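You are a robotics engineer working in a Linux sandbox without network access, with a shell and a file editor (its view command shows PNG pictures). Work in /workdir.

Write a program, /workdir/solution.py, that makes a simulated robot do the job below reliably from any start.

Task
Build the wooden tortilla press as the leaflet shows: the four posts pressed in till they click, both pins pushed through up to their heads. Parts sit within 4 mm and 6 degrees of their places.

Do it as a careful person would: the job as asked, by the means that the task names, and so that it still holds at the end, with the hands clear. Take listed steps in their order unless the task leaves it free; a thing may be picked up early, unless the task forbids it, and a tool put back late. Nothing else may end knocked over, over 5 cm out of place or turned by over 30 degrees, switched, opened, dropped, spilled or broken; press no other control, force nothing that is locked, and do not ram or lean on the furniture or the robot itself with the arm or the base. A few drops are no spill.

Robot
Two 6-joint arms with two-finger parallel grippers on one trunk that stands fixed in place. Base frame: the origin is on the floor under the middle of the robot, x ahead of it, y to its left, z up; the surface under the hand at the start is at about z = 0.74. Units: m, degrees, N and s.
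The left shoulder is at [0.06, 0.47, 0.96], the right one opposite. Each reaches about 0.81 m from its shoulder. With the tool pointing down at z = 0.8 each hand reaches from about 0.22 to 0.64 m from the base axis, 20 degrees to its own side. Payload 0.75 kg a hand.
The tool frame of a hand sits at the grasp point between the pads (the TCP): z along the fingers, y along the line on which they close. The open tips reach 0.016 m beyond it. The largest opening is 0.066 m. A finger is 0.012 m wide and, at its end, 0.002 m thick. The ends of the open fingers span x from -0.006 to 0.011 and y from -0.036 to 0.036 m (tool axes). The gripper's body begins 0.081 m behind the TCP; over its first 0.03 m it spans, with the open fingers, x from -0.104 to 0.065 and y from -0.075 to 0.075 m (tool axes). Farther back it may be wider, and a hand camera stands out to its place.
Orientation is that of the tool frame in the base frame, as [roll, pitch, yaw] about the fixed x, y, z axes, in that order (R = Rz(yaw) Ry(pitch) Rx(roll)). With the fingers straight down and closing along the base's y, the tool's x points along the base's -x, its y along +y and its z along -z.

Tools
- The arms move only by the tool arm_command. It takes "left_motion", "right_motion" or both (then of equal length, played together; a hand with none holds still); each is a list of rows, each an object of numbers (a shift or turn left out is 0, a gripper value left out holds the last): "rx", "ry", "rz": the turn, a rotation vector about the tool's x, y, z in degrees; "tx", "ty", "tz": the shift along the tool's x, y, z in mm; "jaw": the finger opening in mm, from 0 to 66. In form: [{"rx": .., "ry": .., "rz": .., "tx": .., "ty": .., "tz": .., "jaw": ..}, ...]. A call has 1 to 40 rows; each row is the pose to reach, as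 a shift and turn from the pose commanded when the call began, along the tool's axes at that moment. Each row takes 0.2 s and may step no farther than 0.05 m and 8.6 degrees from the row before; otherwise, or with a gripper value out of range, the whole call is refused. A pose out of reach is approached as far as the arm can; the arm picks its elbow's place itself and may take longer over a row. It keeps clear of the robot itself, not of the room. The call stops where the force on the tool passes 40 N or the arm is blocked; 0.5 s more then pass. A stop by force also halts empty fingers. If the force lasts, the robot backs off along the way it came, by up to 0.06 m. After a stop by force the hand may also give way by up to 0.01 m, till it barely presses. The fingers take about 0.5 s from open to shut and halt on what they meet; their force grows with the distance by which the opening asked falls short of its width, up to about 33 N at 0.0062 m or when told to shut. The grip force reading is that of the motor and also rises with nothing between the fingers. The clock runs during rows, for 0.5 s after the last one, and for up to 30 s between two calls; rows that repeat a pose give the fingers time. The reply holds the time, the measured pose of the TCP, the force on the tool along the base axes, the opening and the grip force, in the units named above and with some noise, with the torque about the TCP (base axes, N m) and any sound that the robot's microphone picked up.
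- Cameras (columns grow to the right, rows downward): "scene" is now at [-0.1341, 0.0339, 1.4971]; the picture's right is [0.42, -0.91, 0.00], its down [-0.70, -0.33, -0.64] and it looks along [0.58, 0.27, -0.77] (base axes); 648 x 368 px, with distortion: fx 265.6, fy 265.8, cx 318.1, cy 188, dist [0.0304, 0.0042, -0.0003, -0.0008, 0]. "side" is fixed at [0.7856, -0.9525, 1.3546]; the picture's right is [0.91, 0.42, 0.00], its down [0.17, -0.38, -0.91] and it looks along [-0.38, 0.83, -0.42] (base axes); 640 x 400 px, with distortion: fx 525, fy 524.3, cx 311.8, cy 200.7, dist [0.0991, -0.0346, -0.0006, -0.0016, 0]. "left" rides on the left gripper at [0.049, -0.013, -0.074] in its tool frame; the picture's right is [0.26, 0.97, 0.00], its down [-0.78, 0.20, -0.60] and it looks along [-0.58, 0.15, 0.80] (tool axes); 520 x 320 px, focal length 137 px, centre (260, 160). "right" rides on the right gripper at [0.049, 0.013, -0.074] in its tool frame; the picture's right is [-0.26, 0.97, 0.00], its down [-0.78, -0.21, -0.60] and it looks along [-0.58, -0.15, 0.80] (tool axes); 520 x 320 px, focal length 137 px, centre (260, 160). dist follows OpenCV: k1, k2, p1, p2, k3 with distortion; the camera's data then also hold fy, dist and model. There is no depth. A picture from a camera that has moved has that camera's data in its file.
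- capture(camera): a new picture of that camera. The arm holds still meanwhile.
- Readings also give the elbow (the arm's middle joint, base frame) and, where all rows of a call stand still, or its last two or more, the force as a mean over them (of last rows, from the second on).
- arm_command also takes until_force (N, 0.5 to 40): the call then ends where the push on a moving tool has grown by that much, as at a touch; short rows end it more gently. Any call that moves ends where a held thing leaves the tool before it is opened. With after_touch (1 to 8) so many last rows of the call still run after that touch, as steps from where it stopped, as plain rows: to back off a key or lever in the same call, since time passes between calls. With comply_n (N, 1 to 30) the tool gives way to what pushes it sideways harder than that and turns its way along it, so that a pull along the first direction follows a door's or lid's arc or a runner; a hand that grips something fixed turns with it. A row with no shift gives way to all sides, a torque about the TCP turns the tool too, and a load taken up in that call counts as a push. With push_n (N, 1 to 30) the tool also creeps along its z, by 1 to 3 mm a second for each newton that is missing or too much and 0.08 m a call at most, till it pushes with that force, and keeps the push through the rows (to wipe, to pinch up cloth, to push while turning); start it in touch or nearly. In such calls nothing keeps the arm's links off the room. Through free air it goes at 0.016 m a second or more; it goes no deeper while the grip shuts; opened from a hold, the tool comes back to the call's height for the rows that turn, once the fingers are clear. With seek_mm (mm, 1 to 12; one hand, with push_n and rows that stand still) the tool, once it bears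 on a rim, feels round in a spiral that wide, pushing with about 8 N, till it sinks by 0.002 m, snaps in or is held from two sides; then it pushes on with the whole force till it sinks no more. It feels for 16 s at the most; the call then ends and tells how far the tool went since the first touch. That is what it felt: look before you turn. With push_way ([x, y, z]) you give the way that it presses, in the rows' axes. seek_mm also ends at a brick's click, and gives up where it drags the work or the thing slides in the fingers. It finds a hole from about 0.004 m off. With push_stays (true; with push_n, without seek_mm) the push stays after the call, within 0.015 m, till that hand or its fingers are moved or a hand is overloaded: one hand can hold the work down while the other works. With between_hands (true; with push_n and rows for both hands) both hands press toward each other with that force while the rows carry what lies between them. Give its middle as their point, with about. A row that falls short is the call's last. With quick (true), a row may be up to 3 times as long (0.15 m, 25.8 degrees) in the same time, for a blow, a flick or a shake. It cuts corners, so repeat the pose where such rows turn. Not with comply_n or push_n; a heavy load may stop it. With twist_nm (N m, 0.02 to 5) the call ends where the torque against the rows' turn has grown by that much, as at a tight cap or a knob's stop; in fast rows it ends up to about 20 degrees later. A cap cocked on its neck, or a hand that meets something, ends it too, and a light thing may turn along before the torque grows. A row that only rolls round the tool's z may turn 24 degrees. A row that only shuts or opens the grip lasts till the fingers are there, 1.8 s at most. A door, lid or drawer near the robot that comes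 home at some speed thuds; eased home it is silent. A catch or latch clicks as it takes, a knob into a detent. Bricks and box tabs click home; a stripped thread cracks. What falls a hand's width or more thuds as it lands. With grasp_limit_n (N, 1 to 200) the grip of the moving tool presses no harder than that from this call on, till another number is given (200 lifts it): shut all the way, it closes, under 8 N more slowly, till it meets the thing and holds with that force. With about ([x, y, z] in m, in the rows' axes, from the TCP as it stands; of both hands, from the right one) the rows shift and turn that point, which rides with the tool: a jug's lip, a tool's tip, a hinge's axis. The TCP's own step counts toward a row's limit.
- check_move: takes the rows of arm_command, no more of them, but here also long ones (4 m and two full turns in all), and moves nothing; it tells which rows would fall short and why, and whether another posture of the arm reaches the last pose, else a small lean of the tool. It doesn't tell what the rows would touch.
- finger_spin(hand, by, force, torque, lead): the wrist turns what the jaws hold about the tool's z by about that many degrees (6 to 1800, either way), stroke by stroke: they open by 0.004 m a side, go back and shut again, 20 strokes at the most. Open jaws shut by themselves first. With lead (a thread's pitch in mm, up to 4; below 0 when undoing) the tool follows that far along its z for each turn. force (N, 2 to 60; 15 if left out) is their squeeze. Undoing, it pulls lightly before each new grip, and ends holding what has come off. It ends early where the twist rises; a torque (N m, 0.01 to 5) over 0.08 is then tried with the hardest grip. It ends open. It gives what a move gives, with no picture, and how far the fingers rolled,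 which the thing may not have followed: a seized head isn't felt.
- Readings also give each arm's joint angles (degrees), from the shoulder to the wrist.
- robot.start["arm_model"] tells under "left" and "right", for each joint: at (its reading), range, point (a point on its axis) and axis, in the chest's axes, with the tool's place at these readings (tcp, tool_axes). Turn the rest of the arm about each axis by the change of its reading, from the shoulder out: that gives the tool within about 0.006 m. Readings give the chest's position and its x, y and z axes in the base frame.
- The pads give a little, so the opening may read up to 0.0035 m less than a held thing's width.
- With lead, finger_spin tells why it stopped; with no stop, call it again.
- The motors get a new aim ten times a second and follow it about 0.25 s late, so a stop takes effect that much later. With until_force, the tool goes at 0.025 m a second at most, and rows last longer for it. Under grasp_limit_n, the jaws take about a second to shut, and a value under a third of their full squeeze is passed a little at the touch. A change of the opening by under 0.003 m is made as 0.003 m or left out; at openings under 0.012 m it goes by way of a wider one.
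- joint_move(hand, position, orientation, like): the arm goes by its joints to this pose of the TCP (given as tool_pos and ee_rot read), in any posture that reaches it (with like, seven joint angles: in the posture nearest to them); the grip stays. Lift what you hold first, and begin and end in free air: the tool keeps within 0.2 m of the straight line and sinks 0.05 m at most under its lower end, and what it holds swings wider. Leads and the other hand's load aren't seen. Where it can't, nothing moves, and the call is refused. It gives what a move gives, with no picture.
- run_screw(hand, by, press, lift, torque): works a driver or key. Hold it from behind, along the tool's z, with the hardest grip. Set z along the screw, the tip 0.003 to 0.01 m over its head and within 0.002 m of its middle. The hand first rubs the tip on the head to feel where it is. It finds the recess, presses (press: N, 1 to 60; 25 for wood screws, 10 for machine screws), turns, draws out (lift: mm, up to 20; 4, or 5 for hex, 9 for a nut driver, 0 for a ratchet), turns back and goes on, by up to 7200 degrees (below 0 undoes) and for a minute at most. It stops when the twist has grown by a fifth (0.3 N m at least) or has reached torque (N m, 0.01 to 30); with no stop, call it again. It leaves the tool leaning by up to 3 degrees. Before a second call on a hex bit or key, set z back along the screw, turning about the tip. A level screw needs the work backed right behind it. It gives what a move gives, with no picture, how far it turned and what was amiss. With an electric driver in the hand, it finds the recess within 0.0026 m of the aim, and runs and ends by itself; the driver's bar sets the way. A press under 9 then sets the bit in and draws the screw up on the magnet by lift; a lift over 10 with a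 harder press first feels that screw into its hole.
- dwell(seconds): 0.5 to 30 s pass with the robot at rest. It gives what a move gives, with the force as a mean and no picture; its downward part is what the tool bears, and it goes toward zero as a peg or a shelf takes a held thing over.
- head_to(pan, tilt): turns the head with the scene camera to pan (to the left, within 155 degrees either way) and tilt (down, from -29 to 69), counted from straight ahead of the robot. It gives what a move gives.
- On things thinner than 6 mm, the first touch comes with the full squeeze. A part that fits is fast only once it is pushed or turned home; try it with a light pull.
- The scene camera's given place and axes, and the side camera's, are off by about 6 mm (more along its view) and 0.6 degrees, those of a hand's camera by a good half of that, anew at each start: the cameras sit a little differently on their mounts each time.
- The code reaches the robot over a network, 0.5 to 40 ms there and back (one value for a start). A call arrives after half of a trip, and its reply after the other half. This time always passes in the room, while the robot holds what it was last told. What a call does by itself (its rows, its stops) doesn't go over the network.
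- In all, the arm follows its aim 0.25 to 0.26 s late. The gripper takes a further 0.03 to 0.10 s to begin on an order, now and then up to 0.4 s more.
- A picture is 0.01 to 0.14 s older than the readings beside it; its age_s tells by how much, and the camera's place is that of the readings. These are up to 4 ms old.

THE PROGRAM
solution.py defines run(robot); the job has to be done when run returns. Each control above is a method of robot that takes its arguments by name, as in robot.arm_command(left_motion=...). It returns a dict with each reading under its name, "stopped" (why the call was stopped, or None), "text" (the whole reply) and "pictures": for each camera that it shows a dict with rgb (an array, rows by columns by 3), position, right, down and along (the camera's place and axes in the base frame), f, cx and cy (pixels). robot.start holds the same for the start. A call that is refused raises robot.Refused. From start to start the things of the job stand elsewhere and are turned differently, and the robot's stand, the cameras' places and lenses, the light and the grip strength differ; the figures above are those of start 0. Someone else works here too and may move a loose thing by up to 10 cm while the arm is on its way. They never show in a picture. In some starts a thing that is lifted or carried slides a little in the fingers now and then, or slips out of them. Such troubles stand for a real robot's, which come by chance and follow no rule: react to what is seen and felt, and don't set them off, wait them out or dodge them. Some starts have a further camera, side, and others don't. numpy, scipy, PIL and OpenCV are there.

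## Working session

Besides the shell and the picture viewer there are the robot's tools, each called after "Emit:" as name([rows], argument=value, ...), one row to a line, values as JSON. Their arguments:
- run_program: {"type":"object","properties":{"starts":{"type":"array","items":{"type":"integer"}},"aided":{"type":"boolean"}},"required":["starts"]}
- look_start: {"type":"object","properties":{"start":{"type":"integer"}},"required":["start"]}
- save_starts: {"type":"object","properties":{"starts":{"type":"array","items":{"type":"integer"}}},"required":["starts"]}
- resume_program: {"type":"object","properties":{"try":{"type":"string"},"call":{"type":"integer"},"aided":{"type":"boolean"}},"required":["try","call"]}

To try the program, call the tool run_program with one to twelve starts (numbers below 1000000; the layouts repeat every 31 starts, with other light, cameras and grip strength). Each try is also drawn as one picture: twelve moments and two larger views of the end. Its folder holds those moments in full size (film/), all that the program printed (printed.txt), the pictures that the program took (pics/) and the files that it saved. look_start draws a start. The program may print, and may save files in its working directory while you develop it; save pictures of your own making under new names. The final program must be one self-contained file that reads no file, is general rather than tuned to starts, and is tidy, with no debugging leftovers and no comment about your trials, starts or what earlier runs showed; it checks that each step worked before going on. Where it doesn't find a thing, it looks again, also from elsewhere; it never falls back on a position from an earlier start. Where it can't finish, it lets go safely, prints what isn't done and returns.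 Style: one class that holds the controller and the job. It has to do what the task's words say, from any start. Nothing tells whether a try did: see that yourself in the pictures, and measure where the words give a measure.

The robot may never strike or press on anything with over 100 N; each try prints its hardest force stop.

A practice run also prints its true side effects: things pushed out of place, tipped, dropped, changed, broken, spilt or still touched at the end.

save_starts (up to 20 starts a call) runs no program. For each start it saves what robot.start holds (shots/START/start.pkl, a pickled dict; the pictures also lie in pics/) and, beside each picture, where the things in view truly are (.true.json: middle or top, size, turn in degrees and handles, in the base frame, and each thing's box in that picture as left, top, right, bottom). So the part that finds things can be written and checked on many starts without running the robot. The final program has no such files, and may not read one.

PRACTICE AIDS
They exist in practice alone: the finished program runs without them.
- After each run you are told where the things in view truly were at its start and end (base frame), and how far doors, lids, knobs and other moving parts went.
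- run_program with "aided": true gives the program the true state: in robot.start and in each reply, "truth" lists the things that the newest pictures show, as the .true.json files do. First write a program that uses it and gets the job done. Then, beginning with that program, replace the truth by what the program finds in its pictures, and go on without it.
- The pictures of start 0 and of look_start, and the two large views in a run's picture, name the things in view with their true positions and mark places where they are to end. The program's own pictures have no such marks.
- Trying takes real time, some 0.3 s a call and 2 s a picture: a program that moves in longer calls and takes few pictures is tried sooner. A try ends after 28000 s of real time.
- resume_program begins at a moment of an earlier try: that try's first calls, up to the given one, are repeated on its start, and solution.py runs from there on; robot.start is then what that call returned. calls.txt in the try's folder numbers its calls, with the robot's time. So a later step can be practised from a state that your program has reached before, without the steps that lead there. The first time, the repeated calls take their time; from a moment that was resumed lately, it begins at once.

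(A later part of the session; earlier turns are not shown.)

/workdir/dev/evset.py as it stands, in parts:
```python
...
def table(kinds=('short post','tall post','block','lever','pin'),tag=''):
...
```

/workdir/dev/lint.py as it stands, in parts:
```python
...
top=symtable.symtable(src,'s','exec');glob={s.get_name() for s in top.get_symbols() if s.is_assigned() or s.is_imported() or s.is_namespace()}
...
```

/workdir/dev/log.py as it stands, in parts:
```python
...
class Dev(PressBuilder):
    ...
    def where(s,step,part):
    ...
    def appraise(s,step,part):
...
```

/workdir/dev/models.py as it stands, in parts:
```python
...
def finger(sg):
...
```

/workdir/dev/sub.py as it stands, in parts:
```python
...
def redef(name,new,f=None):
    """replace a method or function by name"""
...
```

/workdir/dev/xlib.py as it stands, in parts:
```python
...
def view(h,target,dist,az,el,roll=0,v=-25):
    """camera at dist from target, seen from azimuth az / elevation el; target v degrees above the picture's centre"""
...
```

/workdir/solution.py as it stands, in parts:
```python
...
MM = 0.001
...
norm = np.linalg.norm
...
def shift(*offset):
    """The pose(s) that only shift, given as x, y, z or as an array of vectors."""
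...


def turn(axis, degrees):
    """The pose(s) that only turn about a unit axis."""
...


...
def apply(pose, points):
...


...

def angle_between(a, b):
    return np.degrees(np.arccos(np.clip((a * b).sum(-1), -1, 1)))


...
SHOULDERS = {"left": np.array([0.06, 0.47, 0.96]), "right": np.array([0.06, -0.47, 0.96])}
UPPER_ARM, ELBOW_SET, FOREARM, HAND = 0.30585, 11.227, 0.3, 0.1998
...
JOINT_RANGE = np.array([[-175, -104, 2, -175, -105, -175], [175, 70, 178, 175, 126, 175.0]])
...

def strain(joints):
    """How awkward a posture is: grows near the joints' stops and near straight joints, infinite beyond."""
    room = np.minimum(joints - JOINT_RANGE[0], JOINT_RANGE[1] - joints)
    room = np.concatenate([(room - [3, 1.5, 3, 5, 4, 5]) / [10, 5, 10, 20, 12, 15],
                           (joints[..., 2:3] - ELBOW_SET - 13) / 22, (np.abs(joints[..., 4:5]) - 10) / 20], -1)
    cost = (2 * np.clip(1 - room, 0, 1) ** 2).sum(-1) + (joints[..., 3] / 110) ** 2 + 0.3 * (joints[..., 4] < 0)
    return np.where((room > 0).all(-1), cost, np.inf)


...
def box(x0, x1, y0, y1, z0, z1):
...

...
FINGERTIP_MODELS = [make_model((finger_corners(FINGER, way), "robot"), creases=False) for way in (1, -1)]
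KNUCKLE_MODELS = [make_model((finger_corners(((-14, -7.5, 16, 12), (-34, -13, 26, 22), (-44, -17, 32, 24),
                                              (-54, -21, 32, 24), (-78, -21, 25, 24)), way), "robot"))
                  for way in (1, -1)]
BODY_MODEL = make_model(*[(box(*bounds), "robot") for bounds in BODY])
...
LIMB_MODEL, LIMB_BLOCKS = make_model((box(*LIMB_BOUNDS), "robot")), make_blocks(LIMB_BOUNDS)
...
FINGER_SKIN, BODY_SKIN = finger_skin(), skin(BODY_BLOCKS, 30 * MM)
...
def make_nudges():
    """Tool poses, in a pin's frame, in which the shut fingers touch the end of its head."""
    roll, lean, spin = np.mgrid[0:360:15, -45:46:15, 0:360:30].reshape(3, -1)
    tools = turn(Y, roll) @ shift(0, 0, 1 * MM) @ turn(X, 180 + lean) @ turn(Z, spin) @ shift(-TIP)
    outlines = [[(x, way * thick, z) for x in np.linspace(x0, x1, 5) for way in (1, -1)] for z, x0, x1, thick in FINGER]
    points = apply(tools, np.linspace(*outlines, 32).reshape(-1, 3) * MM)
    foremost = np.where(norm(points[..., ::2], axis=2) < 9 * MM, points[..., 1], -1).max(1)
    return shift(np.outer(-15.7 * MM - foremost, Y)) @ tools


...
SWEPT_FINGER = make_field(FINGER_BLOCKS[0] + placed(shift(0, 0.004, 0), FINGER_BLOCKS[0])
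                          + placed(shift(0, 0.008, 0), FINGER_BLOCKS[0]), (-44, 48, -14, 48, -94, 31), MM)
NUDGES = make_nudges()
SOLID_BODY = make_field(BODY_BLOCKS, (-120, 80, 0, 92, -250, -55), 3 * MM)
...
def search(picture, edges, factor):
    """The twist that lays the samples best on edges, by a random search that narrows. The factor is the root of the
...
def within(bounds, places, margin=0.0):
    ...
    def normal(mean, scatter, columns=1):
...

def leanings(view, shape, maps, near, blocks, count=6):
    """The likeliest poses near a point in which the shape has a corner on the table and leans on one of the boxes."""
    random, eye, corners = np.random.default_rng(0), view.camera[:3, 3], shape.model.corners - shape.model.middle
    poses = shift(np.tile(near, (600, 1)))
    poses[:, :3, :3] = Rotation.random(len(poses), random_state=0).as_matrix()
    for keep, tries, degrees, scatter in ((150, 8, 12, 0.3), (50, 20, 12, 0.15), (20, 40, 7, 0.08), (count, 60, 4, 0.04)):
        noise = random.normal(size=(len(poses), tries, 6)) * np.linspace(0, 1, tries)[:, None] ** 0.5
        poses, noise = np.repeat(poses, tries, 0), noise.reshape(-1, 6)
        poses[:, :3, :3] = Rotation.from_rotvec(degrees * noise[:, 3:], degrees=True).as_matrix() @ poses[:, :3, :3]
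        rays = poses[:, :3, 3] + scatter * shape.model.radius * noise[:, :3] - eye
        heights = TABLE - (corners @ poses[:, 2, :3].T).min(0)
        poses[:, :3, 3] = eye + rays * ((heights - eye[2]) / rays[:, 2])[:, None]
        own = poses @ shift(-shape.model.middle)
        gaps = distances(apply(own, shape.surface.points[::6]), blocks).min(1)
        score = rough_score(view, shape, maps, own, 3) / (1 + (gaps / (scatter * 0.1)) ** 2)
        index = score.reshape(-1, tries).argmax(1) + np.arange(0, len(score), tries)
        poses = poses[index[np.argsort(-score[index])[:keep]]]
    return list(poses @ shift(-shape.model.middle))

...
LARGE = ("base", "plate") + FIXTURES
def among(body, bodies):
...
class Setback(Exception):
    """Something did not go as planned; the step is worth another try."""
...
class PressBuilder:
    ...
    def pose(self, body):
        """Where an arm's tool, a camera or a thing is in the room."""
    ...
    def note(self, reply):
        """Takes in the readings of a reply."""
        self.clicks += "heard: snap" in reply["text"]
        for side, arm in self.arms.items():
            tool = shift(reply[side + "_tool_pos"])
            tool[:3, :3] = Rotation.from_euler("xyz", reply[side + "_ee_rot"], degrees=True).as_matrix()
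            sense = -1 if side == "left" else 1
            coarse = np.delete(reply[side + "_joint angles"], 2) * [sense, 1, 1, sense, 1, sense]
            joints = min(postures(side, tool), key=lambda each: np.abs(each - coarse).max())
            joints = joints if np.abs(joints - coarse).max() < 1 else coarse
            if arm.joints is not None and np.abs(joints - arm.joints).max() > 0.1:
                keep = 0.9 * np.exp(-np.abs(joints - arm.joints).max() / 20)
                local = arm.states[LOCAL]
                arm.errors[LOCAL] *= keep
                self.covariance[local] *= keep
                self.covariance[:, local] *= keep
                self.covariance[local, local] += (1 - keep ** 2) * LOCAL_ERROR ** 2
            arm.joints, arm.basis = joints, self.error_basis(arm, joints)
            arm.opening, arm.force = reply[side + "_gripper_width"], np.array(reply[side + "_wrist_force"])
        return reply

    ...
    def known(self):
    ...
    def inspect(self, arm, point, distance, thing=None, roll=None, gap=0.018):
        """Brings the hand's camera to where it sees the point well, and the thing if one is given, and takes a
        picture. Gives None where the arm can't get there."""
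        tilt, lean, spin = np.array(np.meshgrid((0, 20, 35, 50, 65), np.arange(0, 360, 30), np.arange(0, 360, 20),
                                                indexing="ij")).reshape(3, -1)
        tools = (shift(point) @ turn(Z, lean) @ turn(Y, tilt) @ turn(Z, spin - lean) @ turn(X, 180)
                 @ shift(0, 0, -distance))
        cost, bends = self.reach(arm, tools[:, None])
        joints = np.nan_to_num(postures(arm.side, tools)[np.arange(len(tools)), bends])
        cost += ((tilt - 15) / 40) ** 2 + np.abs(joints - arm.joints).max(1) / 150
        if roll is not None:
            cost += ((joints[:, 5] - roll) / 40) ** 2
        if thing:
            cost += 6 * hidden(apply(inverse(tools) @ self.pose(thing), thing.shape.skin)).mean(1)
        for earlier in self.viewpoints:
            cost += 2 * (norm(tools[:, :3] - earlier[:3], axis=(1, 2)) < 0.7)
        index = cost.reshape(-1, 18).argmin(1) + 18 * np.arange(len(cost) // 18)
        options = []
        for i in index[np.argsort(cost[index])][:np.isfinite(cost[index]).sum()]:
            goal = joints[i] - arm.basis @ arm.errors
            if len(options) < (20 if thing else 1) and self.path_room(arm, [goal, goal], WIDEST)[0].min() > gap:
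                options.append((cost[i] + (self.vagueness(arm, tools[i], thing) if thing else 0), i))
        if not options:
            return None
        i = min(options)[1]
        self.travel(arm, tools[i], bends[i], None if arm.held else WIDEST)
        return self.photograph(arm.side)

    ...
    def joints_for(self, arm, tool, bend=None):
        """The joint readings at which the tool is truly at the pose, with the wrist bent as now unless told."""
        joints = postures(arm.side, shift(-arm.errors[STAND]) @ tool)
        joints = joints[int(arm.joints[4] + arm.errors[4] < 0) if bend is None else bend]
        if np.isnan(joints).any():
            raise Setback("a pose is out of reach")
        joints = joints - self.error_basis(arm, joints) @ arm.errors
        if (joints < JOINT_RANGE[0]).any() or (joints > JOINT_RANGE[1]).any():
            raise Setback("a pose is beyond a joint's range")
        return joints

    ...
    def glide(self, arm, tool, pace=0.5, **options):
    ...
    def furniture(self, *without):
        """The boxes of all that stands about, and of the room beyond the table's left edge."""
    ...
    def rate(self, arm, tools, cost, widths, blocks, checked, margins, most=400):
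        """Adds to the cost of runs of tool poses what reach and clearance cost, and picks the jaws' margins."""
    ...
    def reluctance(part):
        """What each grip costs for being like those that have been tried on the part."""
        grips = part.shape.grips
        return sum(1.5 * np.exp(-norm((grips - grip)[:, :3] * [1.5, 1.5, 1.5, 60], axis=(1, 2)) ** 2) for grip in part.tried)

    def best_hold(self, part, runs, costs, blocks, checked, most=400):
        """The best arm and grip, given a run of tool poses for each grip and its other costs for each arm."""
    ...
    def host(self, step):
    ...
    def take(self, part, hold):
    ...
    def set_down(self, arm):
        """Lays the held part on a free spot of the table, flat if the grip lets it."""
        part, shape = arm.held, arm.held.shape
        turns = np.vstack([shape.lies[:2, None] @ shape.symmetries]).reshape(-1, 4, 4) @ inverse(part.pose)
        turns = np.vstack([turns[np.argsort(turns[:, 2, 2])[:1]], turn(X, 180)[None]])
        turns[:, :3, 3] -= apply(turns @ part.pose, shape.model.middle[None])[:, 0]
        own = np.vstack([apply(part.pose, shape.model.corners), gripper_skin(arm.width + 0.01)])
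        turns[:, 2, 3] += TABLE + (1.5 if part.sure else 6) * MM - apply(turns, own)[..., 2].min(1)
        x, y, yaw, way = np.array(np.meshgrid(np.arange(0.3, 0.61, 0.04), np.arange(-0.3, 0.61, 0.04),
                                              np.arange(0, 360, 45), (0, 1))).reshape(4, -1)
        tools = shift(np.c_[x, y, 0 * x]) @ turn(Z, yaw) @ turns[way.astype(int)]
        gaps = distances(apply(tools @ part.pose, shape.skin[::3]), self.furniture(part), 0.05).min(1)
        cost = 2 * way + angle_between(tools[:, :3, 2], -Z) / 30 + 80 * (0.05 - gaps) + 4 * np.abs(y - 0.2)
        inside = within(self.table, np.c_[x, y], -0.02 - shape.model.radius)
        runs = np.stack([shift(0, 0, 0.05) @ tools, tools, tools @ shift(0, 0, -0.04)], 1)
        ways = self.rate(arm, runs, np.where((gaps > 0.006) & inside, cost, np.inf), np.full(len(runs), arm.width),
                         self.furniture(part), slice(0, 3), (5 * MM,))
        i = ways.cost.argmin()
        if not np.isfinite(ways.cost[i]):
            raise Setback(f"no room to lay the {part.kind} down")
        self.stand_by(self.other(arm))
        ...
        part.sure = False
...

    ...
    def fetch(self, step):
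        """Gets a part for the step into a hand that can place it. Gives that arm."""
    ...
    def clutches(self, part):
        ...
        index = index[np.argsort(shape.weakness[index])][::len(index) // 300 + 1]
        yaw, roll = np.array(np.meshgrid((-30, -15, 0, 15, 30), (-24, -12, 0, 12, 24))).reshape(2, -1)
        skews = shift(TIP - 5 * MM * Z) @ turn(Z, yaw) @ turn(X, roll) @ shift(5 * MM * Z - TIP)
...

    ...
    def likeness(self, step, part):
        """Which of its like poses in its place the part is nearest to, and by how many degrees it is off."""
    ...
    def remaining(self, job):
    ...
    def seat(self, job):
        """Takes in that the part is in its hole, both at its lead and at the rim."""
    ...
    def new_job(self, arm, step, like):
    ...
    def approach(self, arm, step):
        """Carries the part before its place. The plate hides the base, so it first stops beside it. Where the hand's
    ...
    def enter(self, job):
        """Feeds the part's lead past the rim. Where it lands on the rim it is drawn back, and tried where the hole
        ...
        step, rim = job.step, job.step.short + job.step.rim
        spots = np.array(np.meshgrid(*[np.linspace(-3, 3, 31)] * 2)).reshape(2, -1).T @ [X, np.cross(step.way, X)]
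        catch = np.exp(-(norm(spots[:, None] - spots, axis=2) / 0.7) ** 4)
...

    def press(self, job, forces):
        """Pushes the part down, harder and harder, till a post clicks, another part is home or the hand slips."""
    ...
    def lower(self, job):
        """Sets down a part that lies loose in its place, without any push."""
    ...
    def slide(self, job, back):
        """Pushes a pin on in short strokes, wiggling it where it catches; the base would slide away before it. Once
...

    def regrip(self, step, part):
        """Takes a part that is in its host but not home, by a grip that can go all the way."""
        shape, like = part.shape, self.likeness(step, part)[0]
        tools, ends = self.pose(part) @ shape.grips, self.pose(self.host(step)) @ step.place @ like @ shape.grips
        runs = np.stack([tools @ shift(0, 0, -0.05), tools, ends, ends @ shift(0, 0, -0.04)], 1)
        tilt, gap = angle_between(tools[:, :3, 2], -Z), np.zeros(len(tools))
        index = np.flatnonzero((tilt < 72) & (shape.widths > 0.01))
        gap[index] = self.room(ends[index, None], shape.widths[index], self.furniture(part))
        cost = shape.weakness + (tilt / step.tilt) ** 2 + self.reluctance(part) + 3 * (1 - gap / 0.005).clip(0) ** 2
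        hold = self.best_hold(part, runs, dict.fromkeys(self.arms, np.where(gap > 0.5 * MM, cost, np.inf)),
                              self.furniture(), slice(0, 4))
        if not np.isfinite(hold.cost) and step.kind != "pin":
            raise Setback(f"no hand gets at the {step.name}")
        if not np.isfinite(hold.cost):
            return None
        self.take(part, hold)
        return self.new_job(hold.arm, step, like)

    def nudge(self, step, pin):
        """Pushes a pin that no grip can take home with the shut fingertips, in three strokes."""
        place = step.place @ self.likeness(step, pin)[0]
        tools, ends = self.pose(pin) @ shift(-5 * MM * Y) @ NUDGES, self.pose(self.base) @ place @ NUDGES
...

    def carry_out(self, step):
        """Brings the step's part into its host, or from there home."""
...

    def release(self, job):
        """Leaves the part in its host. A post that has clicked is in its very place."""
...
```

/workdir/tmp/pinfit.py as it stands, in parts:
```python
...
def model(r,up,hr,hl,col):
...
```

```bash
cd /workdir && ./mk && ./py dev/lint.py solution.py -l | grep -v 'unused local'; wc solution.py; cat dev/log.py; cat dev/sub.py
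```

```text
self attrs undefined set()
methods unused set()
fields unused {'force'}
long 377 121
long 423 125
long 474 121
long 636 123
long 752 121
long 786 138
long 862 126
long 865 133
long 875 129
long 888 122
long 1089 122
long 1117 122
long 1255 121
long 1351 124
long 1388 122
long 1500 121
long 1554 122
long 1627 125
long 1900 129
long 1922 123
long 1938 123
long 1950 123
long 1951 125
long 2191 123
long 2192 126
long 2306 125
long 2319 121
long 2383 121
  2389  15746 132356 solution.py

class Logged:
    def __init__(s,robot):
        s.r=robot;s.start=robot.start;s.Refused=robot.Refused;s.n=0;s.t=robot.start.get('time',0);s.f=open('log.txt','w');s.calls=[];s.truth=[];s.last=robot.start
    def say(s,*a): print('%3d %5.0f'%(s.n,s.t),*a,file=s.f,flush=True)
    def __getattr__(s,name):
        def call(**kw):
            try: r=getattr(s.r,name)(**kw)
            except s.Refused as e: s.say('   !! refused',name,e);raise
            s.n+=1;s.t=r.get('time',s.t)
            if name=='capture': s.truth=r.get('truth') or []
            else: s.last=r
            s.calls.append((s.n,name,kw,{k:v for k,v in r.items() if k!='pictures'}))
            snd=[l for l in r['text'].split('\n') if any(w in l.lower() for w in('sound','heard','click','thud','note','seek','felt'))]
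            if r.get('stopped') or snd: s.say('   !!',name,r.get('stopped'),snd)
            return r
        return call
def _nm(x): return getattr(x,'side',None) or getattr(x,'name',None) or getattr(x,'kind',None) or getattr(getattr(x,'arm',0),'side',None) or ''
def trace(cls,*names):
    for n in names:
        def wrap(f,n=n):
            def g(self,*a,**k):
                self.robot.say(n,*map(_nm,a))
                return f(self,*a,**k)
            return g
        setattr(cls,n,wrap(getattr(cls,n)))
def timed(cls,*names):
    for n in names:
        def wrap(f,n=n):
            def g(self,*a,**k):
                t=time.process_time();r=f(self,*a,**k);t=time.process_time()-t
                if t>3: self.robot.say('     cpu',n,'%.1f'%t)
                return r
            return g
        setattr(cls,n,wrap(getattr(cls,n)))
class Dev(PressBuilder):
    def __init__(s,robot):
        s.snaps={};s.tops={};s.res=[];PressBuilder.__init__(s,Logged(robot));s.say=s.robot.say
    def err(s,t): return '[%.0fmm %.0fd]'%truth_error(s,t,s.robot.truth) if s.robot.truth else ''
    def photograph(s,name):
        p=PressBuilder.photograph(s,name);s.snaps[s.robot.n]=(state(s),[],name);return p
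    def study(s,picture,focus=()):
        name=[k for k,c in s.cameras.items() if c is picture['camera']][0]
        s.snaps[s.robot.n]=(state(s),[i for i,t in enumerate(s.things) if among(t,focus)],name)
        s.res=[];PressBuilder.study(s,picture,focus);s.say('  look',name,' '.join(s.res))
    def sight(s,picture,thing,in_focus,guess=None):
        r=PressBuilder.sight(s,picture,thing,in_focus,guess)
        if in_focus or (r and r.count>40 and not thing.seen): s.res.append('%s%s:%s'%('*' if in_focus else '',thing.kind.replace(' ','_'),'%.2f/%d'%(r.share,r.count)+('(%.1fmm %.1fd)'%(norm(r.twist[:3])*1e3,np.degrees(norm(r.twist[3:]))) if in_focus else '') if r else 'none')+(s.err(thing) if not thing.seen else ''))
        return r
    def detect(s,picture,thing,near=None):
        r=PressBuilder.detect(s,picture,thing,near);s.say('  detect',thing.kind,'%.2f'%r,s.middle(thing)*1e3 if r else '',s.err(thing) if r else '');return r
    def settle(s,arm,tool,tolerance=1.0*MM,point=TIP,tries=4,way=np.zeros(3)):
        n=s.robot.n;r=PressBuilder.settle(s,arm,tool,tolerance,point,tries,way);m=inverse(tool)@s.pose(arm)
        if s.robot.n-n>=tries and norm(apply(m,point[None])-point)>2*tolerance: s.say('  settle',s.robot.n-n,'calls miss',(apply(m,point[None])-point)[0]*1e3,np.degrees(to_twist(m)[3:]))
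        return r
    def close_on(s,arm,part,hold):
        s.say('  close: miss',to_twist(inverse(hold.grip)@s.relative(arm,part)[0])*[1e3,1e3,1e3,57,57,57],'grip at',hold.grip[:3,3]*1e3,'z',hold.grip[:3,2].round(1),'w',hold.width,'cost %.1f'%hold.cost)
        PressBuilder.close_on(s,arm,part,hold);s.say('  closed %.1f'%(arm.opening*1e3),s.robot.last[arm.side+'_grip_force'])
    def drag(s,route):
        s.say('drag',route.part.kind,route.hold.arm.side,'clutch' if route.hold.opening else 'hook','from',s.middle(route.part)*1e3,'by',route.first*1e3,'whole',route.whole*1e3,'cost %.1f'%route.cost)
        PressBuilder.drag(s,route);s.say('  dragged to',s.middle(route.part)*1e3)
    def where(s,step,part):
        like=s.likeness(step,part)[0]
        return 'off %s rot %s'%(s.offset(step,part)*1e3,np.degrees(to_twist(step.place@like@inverse(s.relative(part,s.host(step))[0]))[3:])*-1)
    def true_where(s,step,part):
        B=[t for t in s.robot.truth if t['name']=='press base'];T=[t for t in s.robot.truth if NAMES.get(t['name'])==part.kind]
        if not B or not T: return ''
        T=min(T,key=lambda t:norm(t['centre']-s.middle(part)));P=truth_poses(B[0])[1][0]
        return 'mid est %s true %s yaw %.0f tilt %.0f base %s %s'%(apply(s.relative(part,s.base)[0],part.shape.model.middle[None])[0]*1e3,apply(inverse(P),np.array([T['centre']]))[0]*1e3,(T['yaw']-B[0]['yaw']+90)%180-90,T['tilt'],B[0]['centre'][:2],B[0]['yaw'])
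    def advance(s,job,back,force=0.0,aside=np.zeros(3),straight=True):
        PressBuilder.advance(s,job,back,force,aside,straight);a=job.arm
        s.say('  adv to %.0f F%.0f:'%(back*1e3,force),s.where(job.step,job.part),'F',s.pose(s.base)[:3,:3].T@a.force,'w %.1f'%(a.opening*1e3))
    def observe(s,job):
        PressBuilder.observe(s,job);s.say('    ',s.true_where(job.step,job.part))
    def appraise(s,step,part):
        try: PressBuilder.appraise(s,step,part)
        finally: s.say('appraised',step.name,part.done,s.where(step,part),s.true_where(step,part))
    def attempt(s,step,troubled):
        s.tops[s.robot.n]=(state(s),str(troubled or ''));s.dump();s.say('ATTEMPT',step.name)
        r=PressBuilder.attempt(s,step,troubled)
        if r and not isinstance(r,Setback): s.say('CRASH',''.join(traceback.format_exception(r)))
        if r: s.say('SETBACK',r,'@',' > '.join(f.name for f in traceback.extract_tb(r.__traceback__) if f.name not in('g','attempt')))
        return r
    def dump(s):
        pickle.dump(dict(calls=s.robot.calls,snaps=s.snaps,tops=s.tops,lenses={k:{a:b for a,b in p.items() if a!='float'} for k,p in s.lenses.items()}),open('log.pkl','wb'))
def resumed(robot):
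    """a Dev at the ATTEMPT call of the run named in tmp/resume.txt (or in tmp/resume_<time>.txt), or None"""
    if 'arm_model' in robot.start and robot.start.get('time',1)==0: return None
    best=None
    for line in open('/workdir/tmp/resume.txt').read().strip().split('\n'):
        run,n=line.split();n=int(n);L=pickle.load(open(f'/workdir/runs/{run}/log.pkl','rb'));c=[c[3] for c in L['calls'] if c[0]<=n and 'time' in c[3]][-1]
        d=abs(c['time']-robot.start.get('time',c['time']))
        if not best or d<best[0]: best=(d,run,n,L)
    d,run,n,L=best
    st=pickle.load(open('/workdir/shots/0/start.pkl','rb'));st['pictures']=L['lenses']
    b=Dev(Record(start=st,Refused=robot.Refused));b.robot.r=robot;restore(b,L['tops'][n][0] if n in L['tops'] else L['snaps'][n][0]);b.robot.n=n
    b.robot.calls=[c for c in L['calls'] if c[0]<=n];b.robot.last=[c[3] for c in b.robot.calls if c[1]!='capture'][-1];b.robot.truth=robot.start.get('truth',[])
    b.robot.first=L['tops'][n][1] if n in L['tops'] else ''
    b.say('resumed',run,n,d);return b
import re,glob
def _files(f): return [('/workdir/'+f)] if f else sorted(glob.glob('/workdir/src/*.py'))
def sub(a,b,f=None,all=False):
    fs=[x for x in _files(f) if a in open(x).read()];assert len(fs)==1 or (all and fs),(a,fs)
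    for x in fs:
        s=open(x).read();assert all or s.count(a)==1,('multi',a);open(x,'w').write(s.replace(a,b))
def redef(name,new,f=None):
    """replace a method or function by name"""
    fs=[x for x in _files(f) if re.search(r'^(    )?def '+name+r'\(',open(x).read(),re.M)];assert len(fs)==1,(name,fs)
    s=open(fs[0]).read()
    m=re.search(r'^    def '+name+r'\(.*?(?=^    (def |@|# ---)|^\S|\Z)',s,re.S|re.M) or re.search(r'^def '+name+r'\(.*?(?=^[^\s]|\Z)',s,re.S|re.M)
    old=m.group(0);tail=old[len(old.rstrip('\n')):]
    open(fs[0],'w').write(s[:m.start()]+(new.strip('\n')+tail if new.strip() else '')+s[m.end():])
```

```bash
cd /workdir && cp -r src tmp/src_022 && awk 'length > 120 {print FILENAME": "FNR": "$0}' src/*.py
```

```text
src/b_shapes.py: 109:         [(box(-70, 70, -35, 35, 0, 5), "beech")] + [(box(-60, 60, y - 4.8, y + 4.8, 4, 18), "beech") for y in (-20, 25)],
src/b_shapes.py: 155:     return np.concatenate([finger, finger * [1, -1, 1], np.broadcast_to(BODY_SKIN, finger.shape[:-2] + BODY_SKIN.shape)], -2)
src/b_shapes.py: 206:             room = np.minimum(SWEPT_FINGER(x, np.abs(y) - np.float32(width / 2), z), SOLID_BODY(x, np.abs(y), z) - 0.003)
src/c_vision.py: 120:     return offsets[2:-2], norm(step, axis=2) * likeness, norm(colours[:, 4:] - colours[:, :-4], axis=2) * likeness, colours
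src/cc_detect.py: 31:     matrix = np.array([[picture["f"], 0, picture["cx"]], [0, picture.get("fy", picture["f"]), picture["cy"]], [0, 0, 1]])
src/cc_detect.py: 65:     looks = colour * np.exp(shade * (1 + normal(1, 0.25) * [0, 0.25, 0.7]) + normal(0, 0.01 + (np.ptp(colour) / max(colour)) ** 3 / 8, 3))
src/cc_detect.py: 141:     ways, places = random.integers(len(shape.lies), size=len(seeds)), np.c_[spots[seeds, :2], random.random(len(seeds)) * 360]
src/cc_detect.py: 144:     places[:, :2] += (eye + view.rays[seeds] * ((own[:, 2] - eye[2]) / np.minimum(view.rays[seeds, 2], -0.01))[:, None] - own)[:, :2]
src/cc_detect.py: 154:             free &= (ways != ways[kept[-1]]) | (norm(apart[:, :2], axis=1) > size / 2) | (np.cos(np.radians(apart[:, 2])) < 0.85)
src/cc_detect.py: 167:     for keep, tries, degrees, scatter in ((150, 8, 12, 0.3), (50, 20, 12, 0.15), (20, 40, 7, 0.08), (count, 60, 4, 0.04)):
src/d_sense.py: 189:                 scene += [(LIMB_MODEL, frames[1] @ turn(Y, ELBOW_SET)), (LIMB_MODEL, frames[3]), (BODY_MODEL, frames[-1]),
src/d_sense.py: 217:                    if (thing.sure or among(thing, focus)) and not (thing.kind == "pin" and thing.parent is camera.parent)]
src/e_find.py: 68:             middle, core = shift(apply(best.pose, np.array([shape.model.middle, shape.model.solids[0].corners.mean(0)])))
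src/e_find.py: 164:         likely = [self.middle(each) for each in self.known() if each is thing or (thing.kind, each.kind) == ("pin", "rest")]
src/e_find.py: 201:         marks = sorted((thing for thing in self.things if thing.sure and thing.kind in LARGE and thing.kind != "leaflet"),
src/f_move.py: 104:         """Brings the tool to the pose till the given point of it is within the tolerance, or thrice that along a way."""
src/f_move.py: 158:             if np.abs(result - joints).max() < 50 and (result > JOINT_RANGE[0]).all() and (result < JOINT_RANGE[1]).all():
src/g_plan.py: 42:         return sum(1.5 * np.exp(-norm((grips - grip)[:, :3] * [1.5, 1.5, 1.5, 60], axis=(1, 2)) ** 2) for grip in part.tried)
src/hh_drag.py: 9:         yaw, roll, pitch = np.array(np.meshgrid(np.arange(0, 360, 20), (-20, 0, 20), (-50, -38, -26, 26, 38, 50))).reshape(3, -1)
src/hh_drag.py: 31:                 runs, widths = tools[:, None] @ shift(np.outer([0, -0.02, -0.04], Z)), np.full(len(tools), opening - 0.008)
src/hh_drag.py: 47:                 best = Record(cost=ways.cost[i], arm=hold.arm, tool=hold.tools[i], opening=hold.opening, bend=ways.bend[i])
src/hh_drag.py: 59:         toll = 8 + 30 * (1 - hard / 0.012) + 120 * (soft < min(0, soft[size, size]) - MM) + 600 * np.maximum(far - 0.68, 0)
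src/hh_drag.py: 60:         edge = ~within([np.minimum(np.maximum(self.table[0] + 0.05, (0.25, -1)), top[:2] - cell), self.table[1]], grid + top)
src/i_fit.py: 180:         cost = (angle_between(tools[:, :3, 2], -Z) / 45) ** 2 + 3 * (NUDGES[:, 1, 2] - 0.3) ** 2 + 2 * NUDGES[:, 1, 0] ** 2
src/i_fit.py: 181:         options = [(self.rate(arm, runs, cost, np.full(len(runs), -8 * MM), self.furniture(pin), slice(0, 4), (4 * MM,)), arm)
src/j_job.py: 18:                 self.glide(arm, shift(0, 0, 0.05) @ self.pose(arm) if arm.held else self.pose(arm) @ shift(0, 0, -0.05), 0.3)
src/j_job.py: 31:             if job.part.step or self.clicks > job.clicks or self.remaining(job) < job.step.short + job.step.rim - 5 * MM:
src/j_job.py: 95:             print("Not done:", ", ".join(step.name for step in steps) + ".", f"Last setback: {setback}." * bool(setback))
```

```bash
cd /workdir && cat > tmp/e.py <<'EOF'
from dev.sub import *
import re,glob
# helper for all combinations
sub('''def angle_between(a, b):''','''def combinations(*axes):
    """One array for each of the axes, which together list all combinations of their values."""
    return np.array(np.meshgrid(*axes, indexing="ij")).reshape(len(axes), -1)


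def angle_between(a, b):''')
sub('''        [(box(-70, 70, -35, 35, 0, 5), "beech")] + [(box(-60, 60, y - 4.8, y + 4.8, 4, 18), "beech") for y in (-20, 25)],
''','''        [(box(-70, 70, -35, 35, 0, 5), "beech")]
        + [(box(-60, 60, y - 4.8, y + 4.8, 4, 18), "beech") for y in (-20, 25)],
''')
sub('''    return np.concatenate([finger, finger * [1, -1, 1], np.broadcast_to(BODY_SKIN, finger.shape[:-2] + BODY_SKIN.shape)], -2)
''','''    body = np.broadcast_to(BODY_SKIN, finger.shape[:-2] + BODY_SKIN.shape)
    return np.concatenate([finger, finger * [1, -1, 1], body], -2)
''')
sub('''            room = np.minimum(SWEPT_FINGER(x, np.abs(y) - np.float32(width / 2), z), SOLID_BODY(x, np.abs(y), z) - 0.003)
''','''            y = np.abs(y)
            room = np.minimum(SWEPT_FINGER(x, y - np.float32(width / 2), z), SOLID_BODY(x, y, z) - 0.003)
''')
sub('''    roll, lean, spin = np.mgrid[0:360:15, -45:46:15, 0:360:30].reshape(3, -1)
''','''    roll, lean, spin = combinations(range(0, 360, 15), range(-45, 46, 15), range(0, 360, 30))
''')
sub('''    return offsets[2:-2], norm(step, axis=2) * likeness, norm(colours[:, 4:] - colours[:, :-4], axis=2) * likeness, colours
''','''    plain_step = colours[:, 4:] - colours[:, :-4]
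    return offsets[2:-2], norm(step, axis=2) * likeness, norm(plain_step, axis=2) * likeness, colours
''')
sub('''    matrix = np.array([[picture["f"], 0, picture["cx"]], [0, picture.get("fy", picture["f"]), picture["cy"]], [0, 0, 1]])
''','''    fx, fy = picture["f"], picture.get("fy", picture["f"])
    matrix = np.array([[fx, 0, picture["cx"]], [0, fy, picture["cy"]], [0, 0, 1]])
''')
sub('''    looks = colour * np.exp(shade * (1 + normal(1, 0.25) * [0, 0.25, 0.7]) + normal(0, 0.01 + (np.ptp(colour) / max(colour)) ** 3 / 8, 3))
''','''    warmth, saturation = 1 + normal(1, 0.25) * [0, 0.25, 0.7], np.ptp(colour) / max(colour)
    looks = colour * np.exp(shade * warmth + normal(0, 0.01 + saturation ** 3 / 8, 3))
''')
sub('''    ways, places = random.integers(len(shape.lies), size=len(seeds)), np.c_[spots[seeds, :2], random.random(len(seeds)) * 360]
''','''    ways = random.integers(len(shape.lies), size=len(seeds))
    places = np.c_[spots[seeds, :2], random.random(len(seeds)) * 360]
''')
sub('''    places[:, :2] += (eye + view.rays[seeds] * ((own[:, 2] - eye[2]) / np.minimum(view.rays[seeds, 2], -0.01))[:, None] - own)[:, :2]
''','''    depths = (own[:, 2] - eye[2]) / np.minimum(view.rays[seeds, 2], -0.01)
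    places[:, :2] += (eye + view.rays[seeds] * depths[:, None] - own)[:, :2]
''')
sub('''            free &= (ways != ways[kept[-1]]) | (norm(apart[:, :2], axis=1) > size / 2) | (np.cos(np.radians(apart[:, 2])) < 0.85)
''','''            elsewhere = (norm(apart[:, :2], axis=1) > size / 2) | (np.cos(np.radians(apart[:, 2])) < 0.85)
            free &= elsewhere | (ways != ways[kept[-1]])
''')
sub('''    for keep, tries, degrees, scatter in ((150, 8, 12, 0.3), (50, 20, 12, 0.15), (20, 40, 7, 0.08), (count, 60, 4, 0.04)):
''','''    for keep, tries, degrees, scatter in ((150, 8, 12, 0.3), (50, 20, 12, 0.15), (20, 40, 7, 0.08), (6, 60, 4, 0.04)):
''')
sub('def leanings(view, shape, maps, near, blocks, count=6):','def leanings(view, shape, maps, near, blocks):')
sub('''                scene += [(LIMB_MODEL, frames[1] @ turn(Y, ELBOW_SET)), (LIMB_MODEL, frames[3]), (BODY_MODEL, frames[-1]),
                          *zip(FINGERTIP_MODELS, fingers), *zip(KNUCKLE_MODELS, fingers)]
''','''                scene += [(LIMB_MODEL, frames[1] @ turn(Y, ELBOW_SET)), (LIMB_MODEL, frames[3]),
                          (BODY_MODEL, frames[-1]), *zip(FINGERTIP_MODELS, fingers), *zip(KNUCKLE_MODELS, fingers)]
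''')
sub('''                   if (thing.sure or among(thing, focus)) and not (thing.kind == "pin" and thing.parent is camera.parent)]
''','''                   if (thing.sure or among(thing, focus))
                   and not (thing.kind == "pin" and thing.parent is camera.parent)]
''')
sub('''            middle, core = shift(apply(best.pose, np.array([shape.model.middle, shape.model.solids[0].corners.mean(0)])))
''','''            pivots = np.array([shape.model.middle, shape.model.solids[0].corners.mean(0)])
            middle, core = shift(apply(best.pose, pivots))
''')
sub('''        likely = [self.middle(each) for each in self.known() if each is thing or (thing.kind, each.kind) == ("pin", "rest")]
''','''        likely = [self.middle(each) for each in self.known()
                  if each is thing or (thing.kind, each.kind) == ("pin", "rest")]
''')
sub('''        marks = sorted((thing for thing in self.things if thing.sure and thing.kind in LARGE and thing.kind != "leaflet"),
                       key=lambda thing: norm(self.middle(thing) - SHOULDERS[arm.side]))[:3]
        for thing, roll in zip(marks * 3, (0, 60, -60)):
''','''        marks = [thing for thing in self.things if thing.sure and thing.kind in LARGE and thing.kind != "leaflet"]
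        marks.sort(key=lambda thing: norm(self.middle(thing) - SHOULDERS[arm.side]))
        for thing, roll in zip(marks * 3, (0, 60, -60)):
''')
sub('''"""Brings the tool to the pose till the given point of it is within the tolerance, or thrice that along a way."""''',
    '''"""Brings the tool to the pose till its given point is within the tolerance, or thrice that along a way."""''')
sub('''            if np.abs(result - joints).max() < 50 and (result > JOINT_RANGE[0]).all() and (result < JOINT_RANGE[1]).all():
''','''            if np.abs(result - joints).max() < 50 and in_range(result):
''')
sub('''        if (joints < JOINT_RANGE[0]).any() or (joints > JOINT_RANGE[1]).any():
''','''        if not in_range(joints):
''')
sub('''def strain(joints):''','''def in_range(joints):
    return (joints > JOINT_RANGE[0]).all() and (joints < JOINT_RANGE[1]).all()


def strain(joints):''')
sub('''        grips = part.shape.grips
        return sum(1.5 * np.exp(-norm((grips - grip)[:, :3] * [1.5, 1.5, 1.5, 60], axis=(1, 2)) ** 2) for grip in part.tried)
''','''        apart = [norm((part.shape.grips - grip)[:, :3] * [1.5, 1.5, 1.5, 60], axis=(1, 2)) for grip in part.tried]
        return sum(1.5 * np.exp(-each ** 2) for each in apart)
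''')
sub('''np.array(np.meshgrid(np.arange(0, 360, 20), (-20, 0, 20), (-50, -38, -26, 26, 38, 50))).reshape(3, -1)''','''combinations(range(0, 360, 20), (-20, 0, 20), (-50, -38, -26, 26, 38, 50))''')
sub('''np.array(np.meshgrid((-30, -15, 0, 15, 30), (-24, -12, 0, 12, 24))).reshape(2, -1)''','''combinations((-30, -15, 0, 15, 30), (-24, -12, 0, 12, 24))''')
sub('''np.array(np.meshgrid((0, 20, 35, 50, 65), np.arange(0, 360, 30), np.arange(0, 360, 20),
                                                indexing="ij")).reshape(3, -1)''','''combinations((0, 20, 35, 50, 65), range(0, 360, 30), range(0, 360, 20))''')
sub('''np.array(np.meshgrid(
            (0.36, 0.43), (-0.08, 0.0, 0.08), (0.85, 0.89, 0.95), (-45, -20, 0, 20, 45), (-75, -50, -25, 0, 25, 50),
            (-20, 0, 20))).reshape(6, -1)''','''combinations((0.36, 0.43), (-0.08, 0.0, 0.08), (0.85, 0.89, 0.95),
                                                 (-45, -20, 0, 20, 45), range(-75, 51, 25), (-20, 0, 20))''')
sub('''np.array(np.meshgrid(np.arange(0.3, 0.61, 0.04), np.arange(-0.3, 0.61, 0.04),
                                              np.arange(0, 360, 45), (0, 1))).reshape(4, -1)''','''combinations(np.arange(0.3, 0.61, 0.04), np.arange(-0.3, 0.61, 0.04), range(0, 360, 45),
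                                      (0, 1))''')
sub('''np.array(np.meshgrid(*[np.linspace(-3, 3, 31)] * 2)).reshape(2, -1).T @ [X, np.cross(step.way, X)]''','''combinations(*[np.linspace(-3, 3, 31)] * 2).T @ [np.cross(step.way, X), X]''')
sub('''                runs, widths = tools[:, None] @ shift(np.outer([0, -0.02, -0.04], Z)), np.full(len(tools), opening - 0.008)
                ways = self.rate(arm, runs, cost, widths, blocks, slice(0, 3), (4 * MM,))
''','''                runs = tools[:, None] @ shift(np.outer([0, -0.02, -0.04], Z))
                ways = self.rate(arm, runs, cost, np.full(len(tools), opening - 0.008), blocks, slice(0, 3), (4 * MM,))
''')
sub('''                best = Record(cost=ways.cost[i], arm=hold.arm, tool=hold.tools[i], opening=hold.opening, bend=ways.bend[i])
''','''                best = Record(cost=ways.cost[i], arm=hold.arm, tool=hold.tools[i], opening=hold.opening,
                              bend=ways.bend[i])
''')
sub('''        toll = 8 + 30 * (1 - hard / 0.012) + 120 * (soft < min(0, soft[size, size]) - MM) + 600 * np.maximum(far - 0.68, 0)
        edge = ~within([np.minimum(np.maximum(self.table[0] + 0.05, (0.25, -1)), top[:2] - cell), self.table[1]], grid + top)
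''','''        shoves = soft < min(0, soft[size, size]) - MM
        toll = 8 + 30 * (1 - hard / 0.012) + 120 * shoves + 600 * np.maximum(far - 0.68, 0)
        lowest = np.minimum(np.maximum(self.table[0] + 0.05, (0.25, -1)), top[:2] - cell)
        edge = ~within([lowest, self.table[1]], grid + top)
''')
sub('''        cost = (angle_between(tools[:, :3, 2], -Z) / 45) ** 2 + 3 * (NUDGES[:, 1, 2] - 0.3) ** 2 + 2 * NUDGES[:, 1, 0] ** 2
        options = [(self.rate(arm, runs, cost, np.full(len(runs), -8 * MM), self.furniture(pin), slice(0, 4), (4 * MM,)), arm)
                   for arm in self.arms.values()]
''','''        askew = 3 * (NUDGES[:, 1, 2] - 0.3) ** 2 + 2 * NUDGES[:, 1, 0] ** 2
        cost, shut = (angle_between(tools[:, :3, 2], -Z) / 45) ** 2 + askew, np.full(len(runs), -8 * MM)
        options = [(self.rate(arm, runs, cost, shut, self.furniture(pin), slice(0, 4), (4 * MM,)), arm)
                   for arm in self.arms.values()]
''')
sub('''            try:
                self.glide(arm, shift(0, 0, 0.05) @ self.pose(arm) if arm.held else self.pose(arm) @ shift(0, 0, -0.05), 0.3)
''','''            tool = self.pose(arm)
            try:
                self.glide(arm, shift(0, 0, 0.05) @ tool if arm.held else tool @ shift(0, 0, -0.05), 0.3)
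''')
sub('''            if job.part.step or self.clicks > job.clicks or self.remaining(job) < job.step.short + job.step.rim - 5 * MM:
''','''            entered = self.remaining(job) < job.step.short + job.step.rim - 5 * MM
            if entered or job.part.step or self.clicks > job.clicks:
''')
sub('''            print("Not done:", ", ".join(step.name for step in steps) + ".", f"Last setback: {setback}." * bool(setback))
''','''            reason = setback or f"the {steps[0].name} does not go home"
            print(f"Not done: {', '.join(step.name for step in steps)}. Last setback: {reason}.")
''')
sub('''            arm.opening, arm.force = reply[side + "_gripper_width"], np.array(reply[side + "_wrist_force"])
''','''            arm.opening = reply[side + "_gripper_width"]
''')
sub("s.pose(s.base)[:3,:3].T@a.force","s.pose(s.base)[:3,:3].T@np.array(s.robot.last[a.side+'_wrist_force'])",'dev/log.py')
redef('regrip','''
    def regrip(self, step, part):
        """Takes a part that is in its host but not home, by a grip that can go all the way, and brings it home."""
        shape, like = part.shape, self.likeness(step, part)[0]
        tools, ends = self.pose(part) @ shape.grips, self.pose(self.host(step)) @ step.place @ like @ shape.grips
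        runs = np.stack([tools @ shift(0, 0, -0.05), tools, ends, ends @ shift(0, 0, -0.04)], 1)
        tilt, gap = angle_between(tools[:, :3, 2], -Z), np.zeros(len(tools))
        index = np.flatnonzero((tilt < 72) & (shape.widths > 0.01))
        gap[index] = self.room(ends[index, None], shape.widths[index], self.furniture(part))
        cost = shape.weakness + (tilt / step.tilt) ** 2 + self.reluctance(part) + 3 * (1 - gap / 0.005).clip(0) ** 2
        hold = self.best_hold(part, runs, dict.fromkeys(self.arms, np.where(gap > 0.5 * MM, cost, np.inf)),
                              self.furniture(), slice(0, 4))
        if np.isfinite(hold.cost):
            self.take(part, hold)
            self.job = self.new_job(hold.arm, step, like)
            self.complete(self.job, 0)
        elif step.kind == "pin":
            self.nudge(step, part)
        else:
            raise Setback(f"no hand gets at the {step.name}")
''')
redef('carry_out','''
    def complete(self, job, short):
        """Takes a part that has entered its host on to its place, or a pin to so far short of it, and lets it go."""
        if job.step.kind == "pin":
            self.slide(job, short)
        elif job.step.slot:
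            self.press(job, (3, 6, 12) if job.step.kind == "block" else (3, 9, 14, 19, 24, 29, 33))
        else:
            self.lower(job)
        self.release(job)

    def insert(self, step):
        """Fetches a part for the step and brings it into its host. Gives that part."""
        job = self.job = self.approach(self.fetch(step), step)
        self.enter(job)
        if step.slot:
            self.seat(job)
        self.complete(job, step.short)
        return job.part

    def carry_out(self, step):
        """Brings the step's part into its host, or from there home, and sees how it sits."""
        part = next((thing for thing in self.things if thing.step is step), None)
        if part:
            for arm in self.arms.values():
                if arm.held:
                    self.set_down(arm)
            if part.sure:
                self.regrip(step, part)
        else:
            part = self.insert(step)
        if not part.done:
            self.appraise(step, part)
''')
EOF
./py tmp/e.py && ./mk && ./py dev/lint.py solution.py -l | grep -v 'unused local'; grep -n "meshgrid" src/*.py; cat dev/poststat.py | head -30
cat > tmp/b.py <<'EOF'
import glob,re,collections
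c=collections.Counter();per=[]
for f in sorted(glob.glob('runs/0[12][0-9]_start*/log.txt')):
    L=open(f).read().split('\n');fs=[]
    for i,l in enumerate(L):
        if 'snap' in l and '!!' in l:
            for m in L[i:i+4]:
                k=re.search(r'adv to (-?\d+) F(\d+)',m)
                if k: fs.append(int(k.group(2)));break
    if fs: per.append((f[5:-8],fs));c.update(fs)
print(sorted(c.items()))
for p in per[-28:]: print(p)
EOF
./py tmp/b.py
```

```text
self attrs undefined set()
methods unused set()
fields unused set()
src/a_geom.py:85:    return np.array(np.meshgrid(*axes, indexing="ij")).reshape(len(axes), -1)
src/a_geom.py:251:        grid = np.stack(np.meshgrid(*[np.linspace(-1, 1, int(np.ceil(2 * h / step)) + 1) for h in half]), -1)
src/b_shapes.py:185:    table = distances(np.stack(np.meshgrid(*axes, indexing="ij"), -1), blocks, 0.012)
src/cc_detect.py:30:    pixels = np.stack(np.meshgrid(np.arange(width), np.arange(height)), -1).reshape(-1, 1, 2) + 0.5
src/hh_drag.py:56:        grid = np.stack(np.meshgrid(*[np.arange(-size, size + 1) * cell] * 2, [0], indexing="ij"), -1)[:, :, 0]
import sys,glob,re
for run in sys.argv[1:]:
  for d in sorted(glob.glob(f'/workdir/runs/{run}_start*')):
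    out=[];cur=None
    for l in open(d+'/log.txt'):
        m=re.search(r'approach \w+ (.*)',l)
        if m: cur=[m.group(1).strip(),0,0,''];out.append(cur)
        if cur and re.search(r'adv to (10|6|24|21|72) F0',l): cur[1]+=1
        if cur and 'snap' in l: cur[3]='!'
        m=re.search(r'adv to 0 F(\d+)',l)
        if cur and m: cur[2]=int(m.group(1))
    print(d.split('/')[-1].ljust(12),' '.join('%s:%d%s'%(''.join(w[0] for w in c[0].split())+' '*0,c[1],'(%d%s)'%(c[2],c[3]) if 'post' in c[0] else '') for c in out))
[(3, 5), (4, 1), (9, 73), (12, 5), (14, 34), (18, 6), (19, 29), (24, 18), (29, 3)]
('018_start20', [9, 14, 9])
('018_start4', [14])
('018_start5', [19, 14, 14, 9])
('019_start10', [19, 19, 9, 19])
('019_start11', [9, 19, 9, 24])
('019_start12', [24, 9, 19, 14])
('019_start13', [9, 9, 14, 14])
('019_start17', [9, 9, 14, 9])
('019_start2', [14, 14, 19, 9])
('019_start20', [19, 9, 9, 9])
('019_start21', [14, 9, 14, 9])
('019_start3', [24, 29, 14, 9])
('019_start4', [14, 9, 24, 14])
('019_start6', [9, 19, 9, 19])
('019_start9', [9, 14, 14, 9])
('020_start38', [9, 9, 9, 19])
('020_start45', [29, 9, 9, 9])
('020_start46', [29, 9, 19, 24])
('020_start47', [24, 9, 9, 14])
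('020_start53', [9, 3, 9, 24])
('020_start54', [9, 14, 9, 9])
('020_start55', [9, 3, 14, 9])
('020_start56', [9, 3, 9, 19])
('020_start57', [14, 19, 14, 9])
('020_start58', [14])
('020_start60', [9, 9, 24, 14])
('020_start61', [9, 14, 9, 14])
('022_start58', [14, 9, 9])
```

```bash
cd /workdir && ./mkdev && ./py dev/lint.py solution.py | grep -v 'unused local' | head -5
```

```text
unused global init_truth
self attrs undefined set()
methods unused {'__getattr__'}
fields unused set()
```

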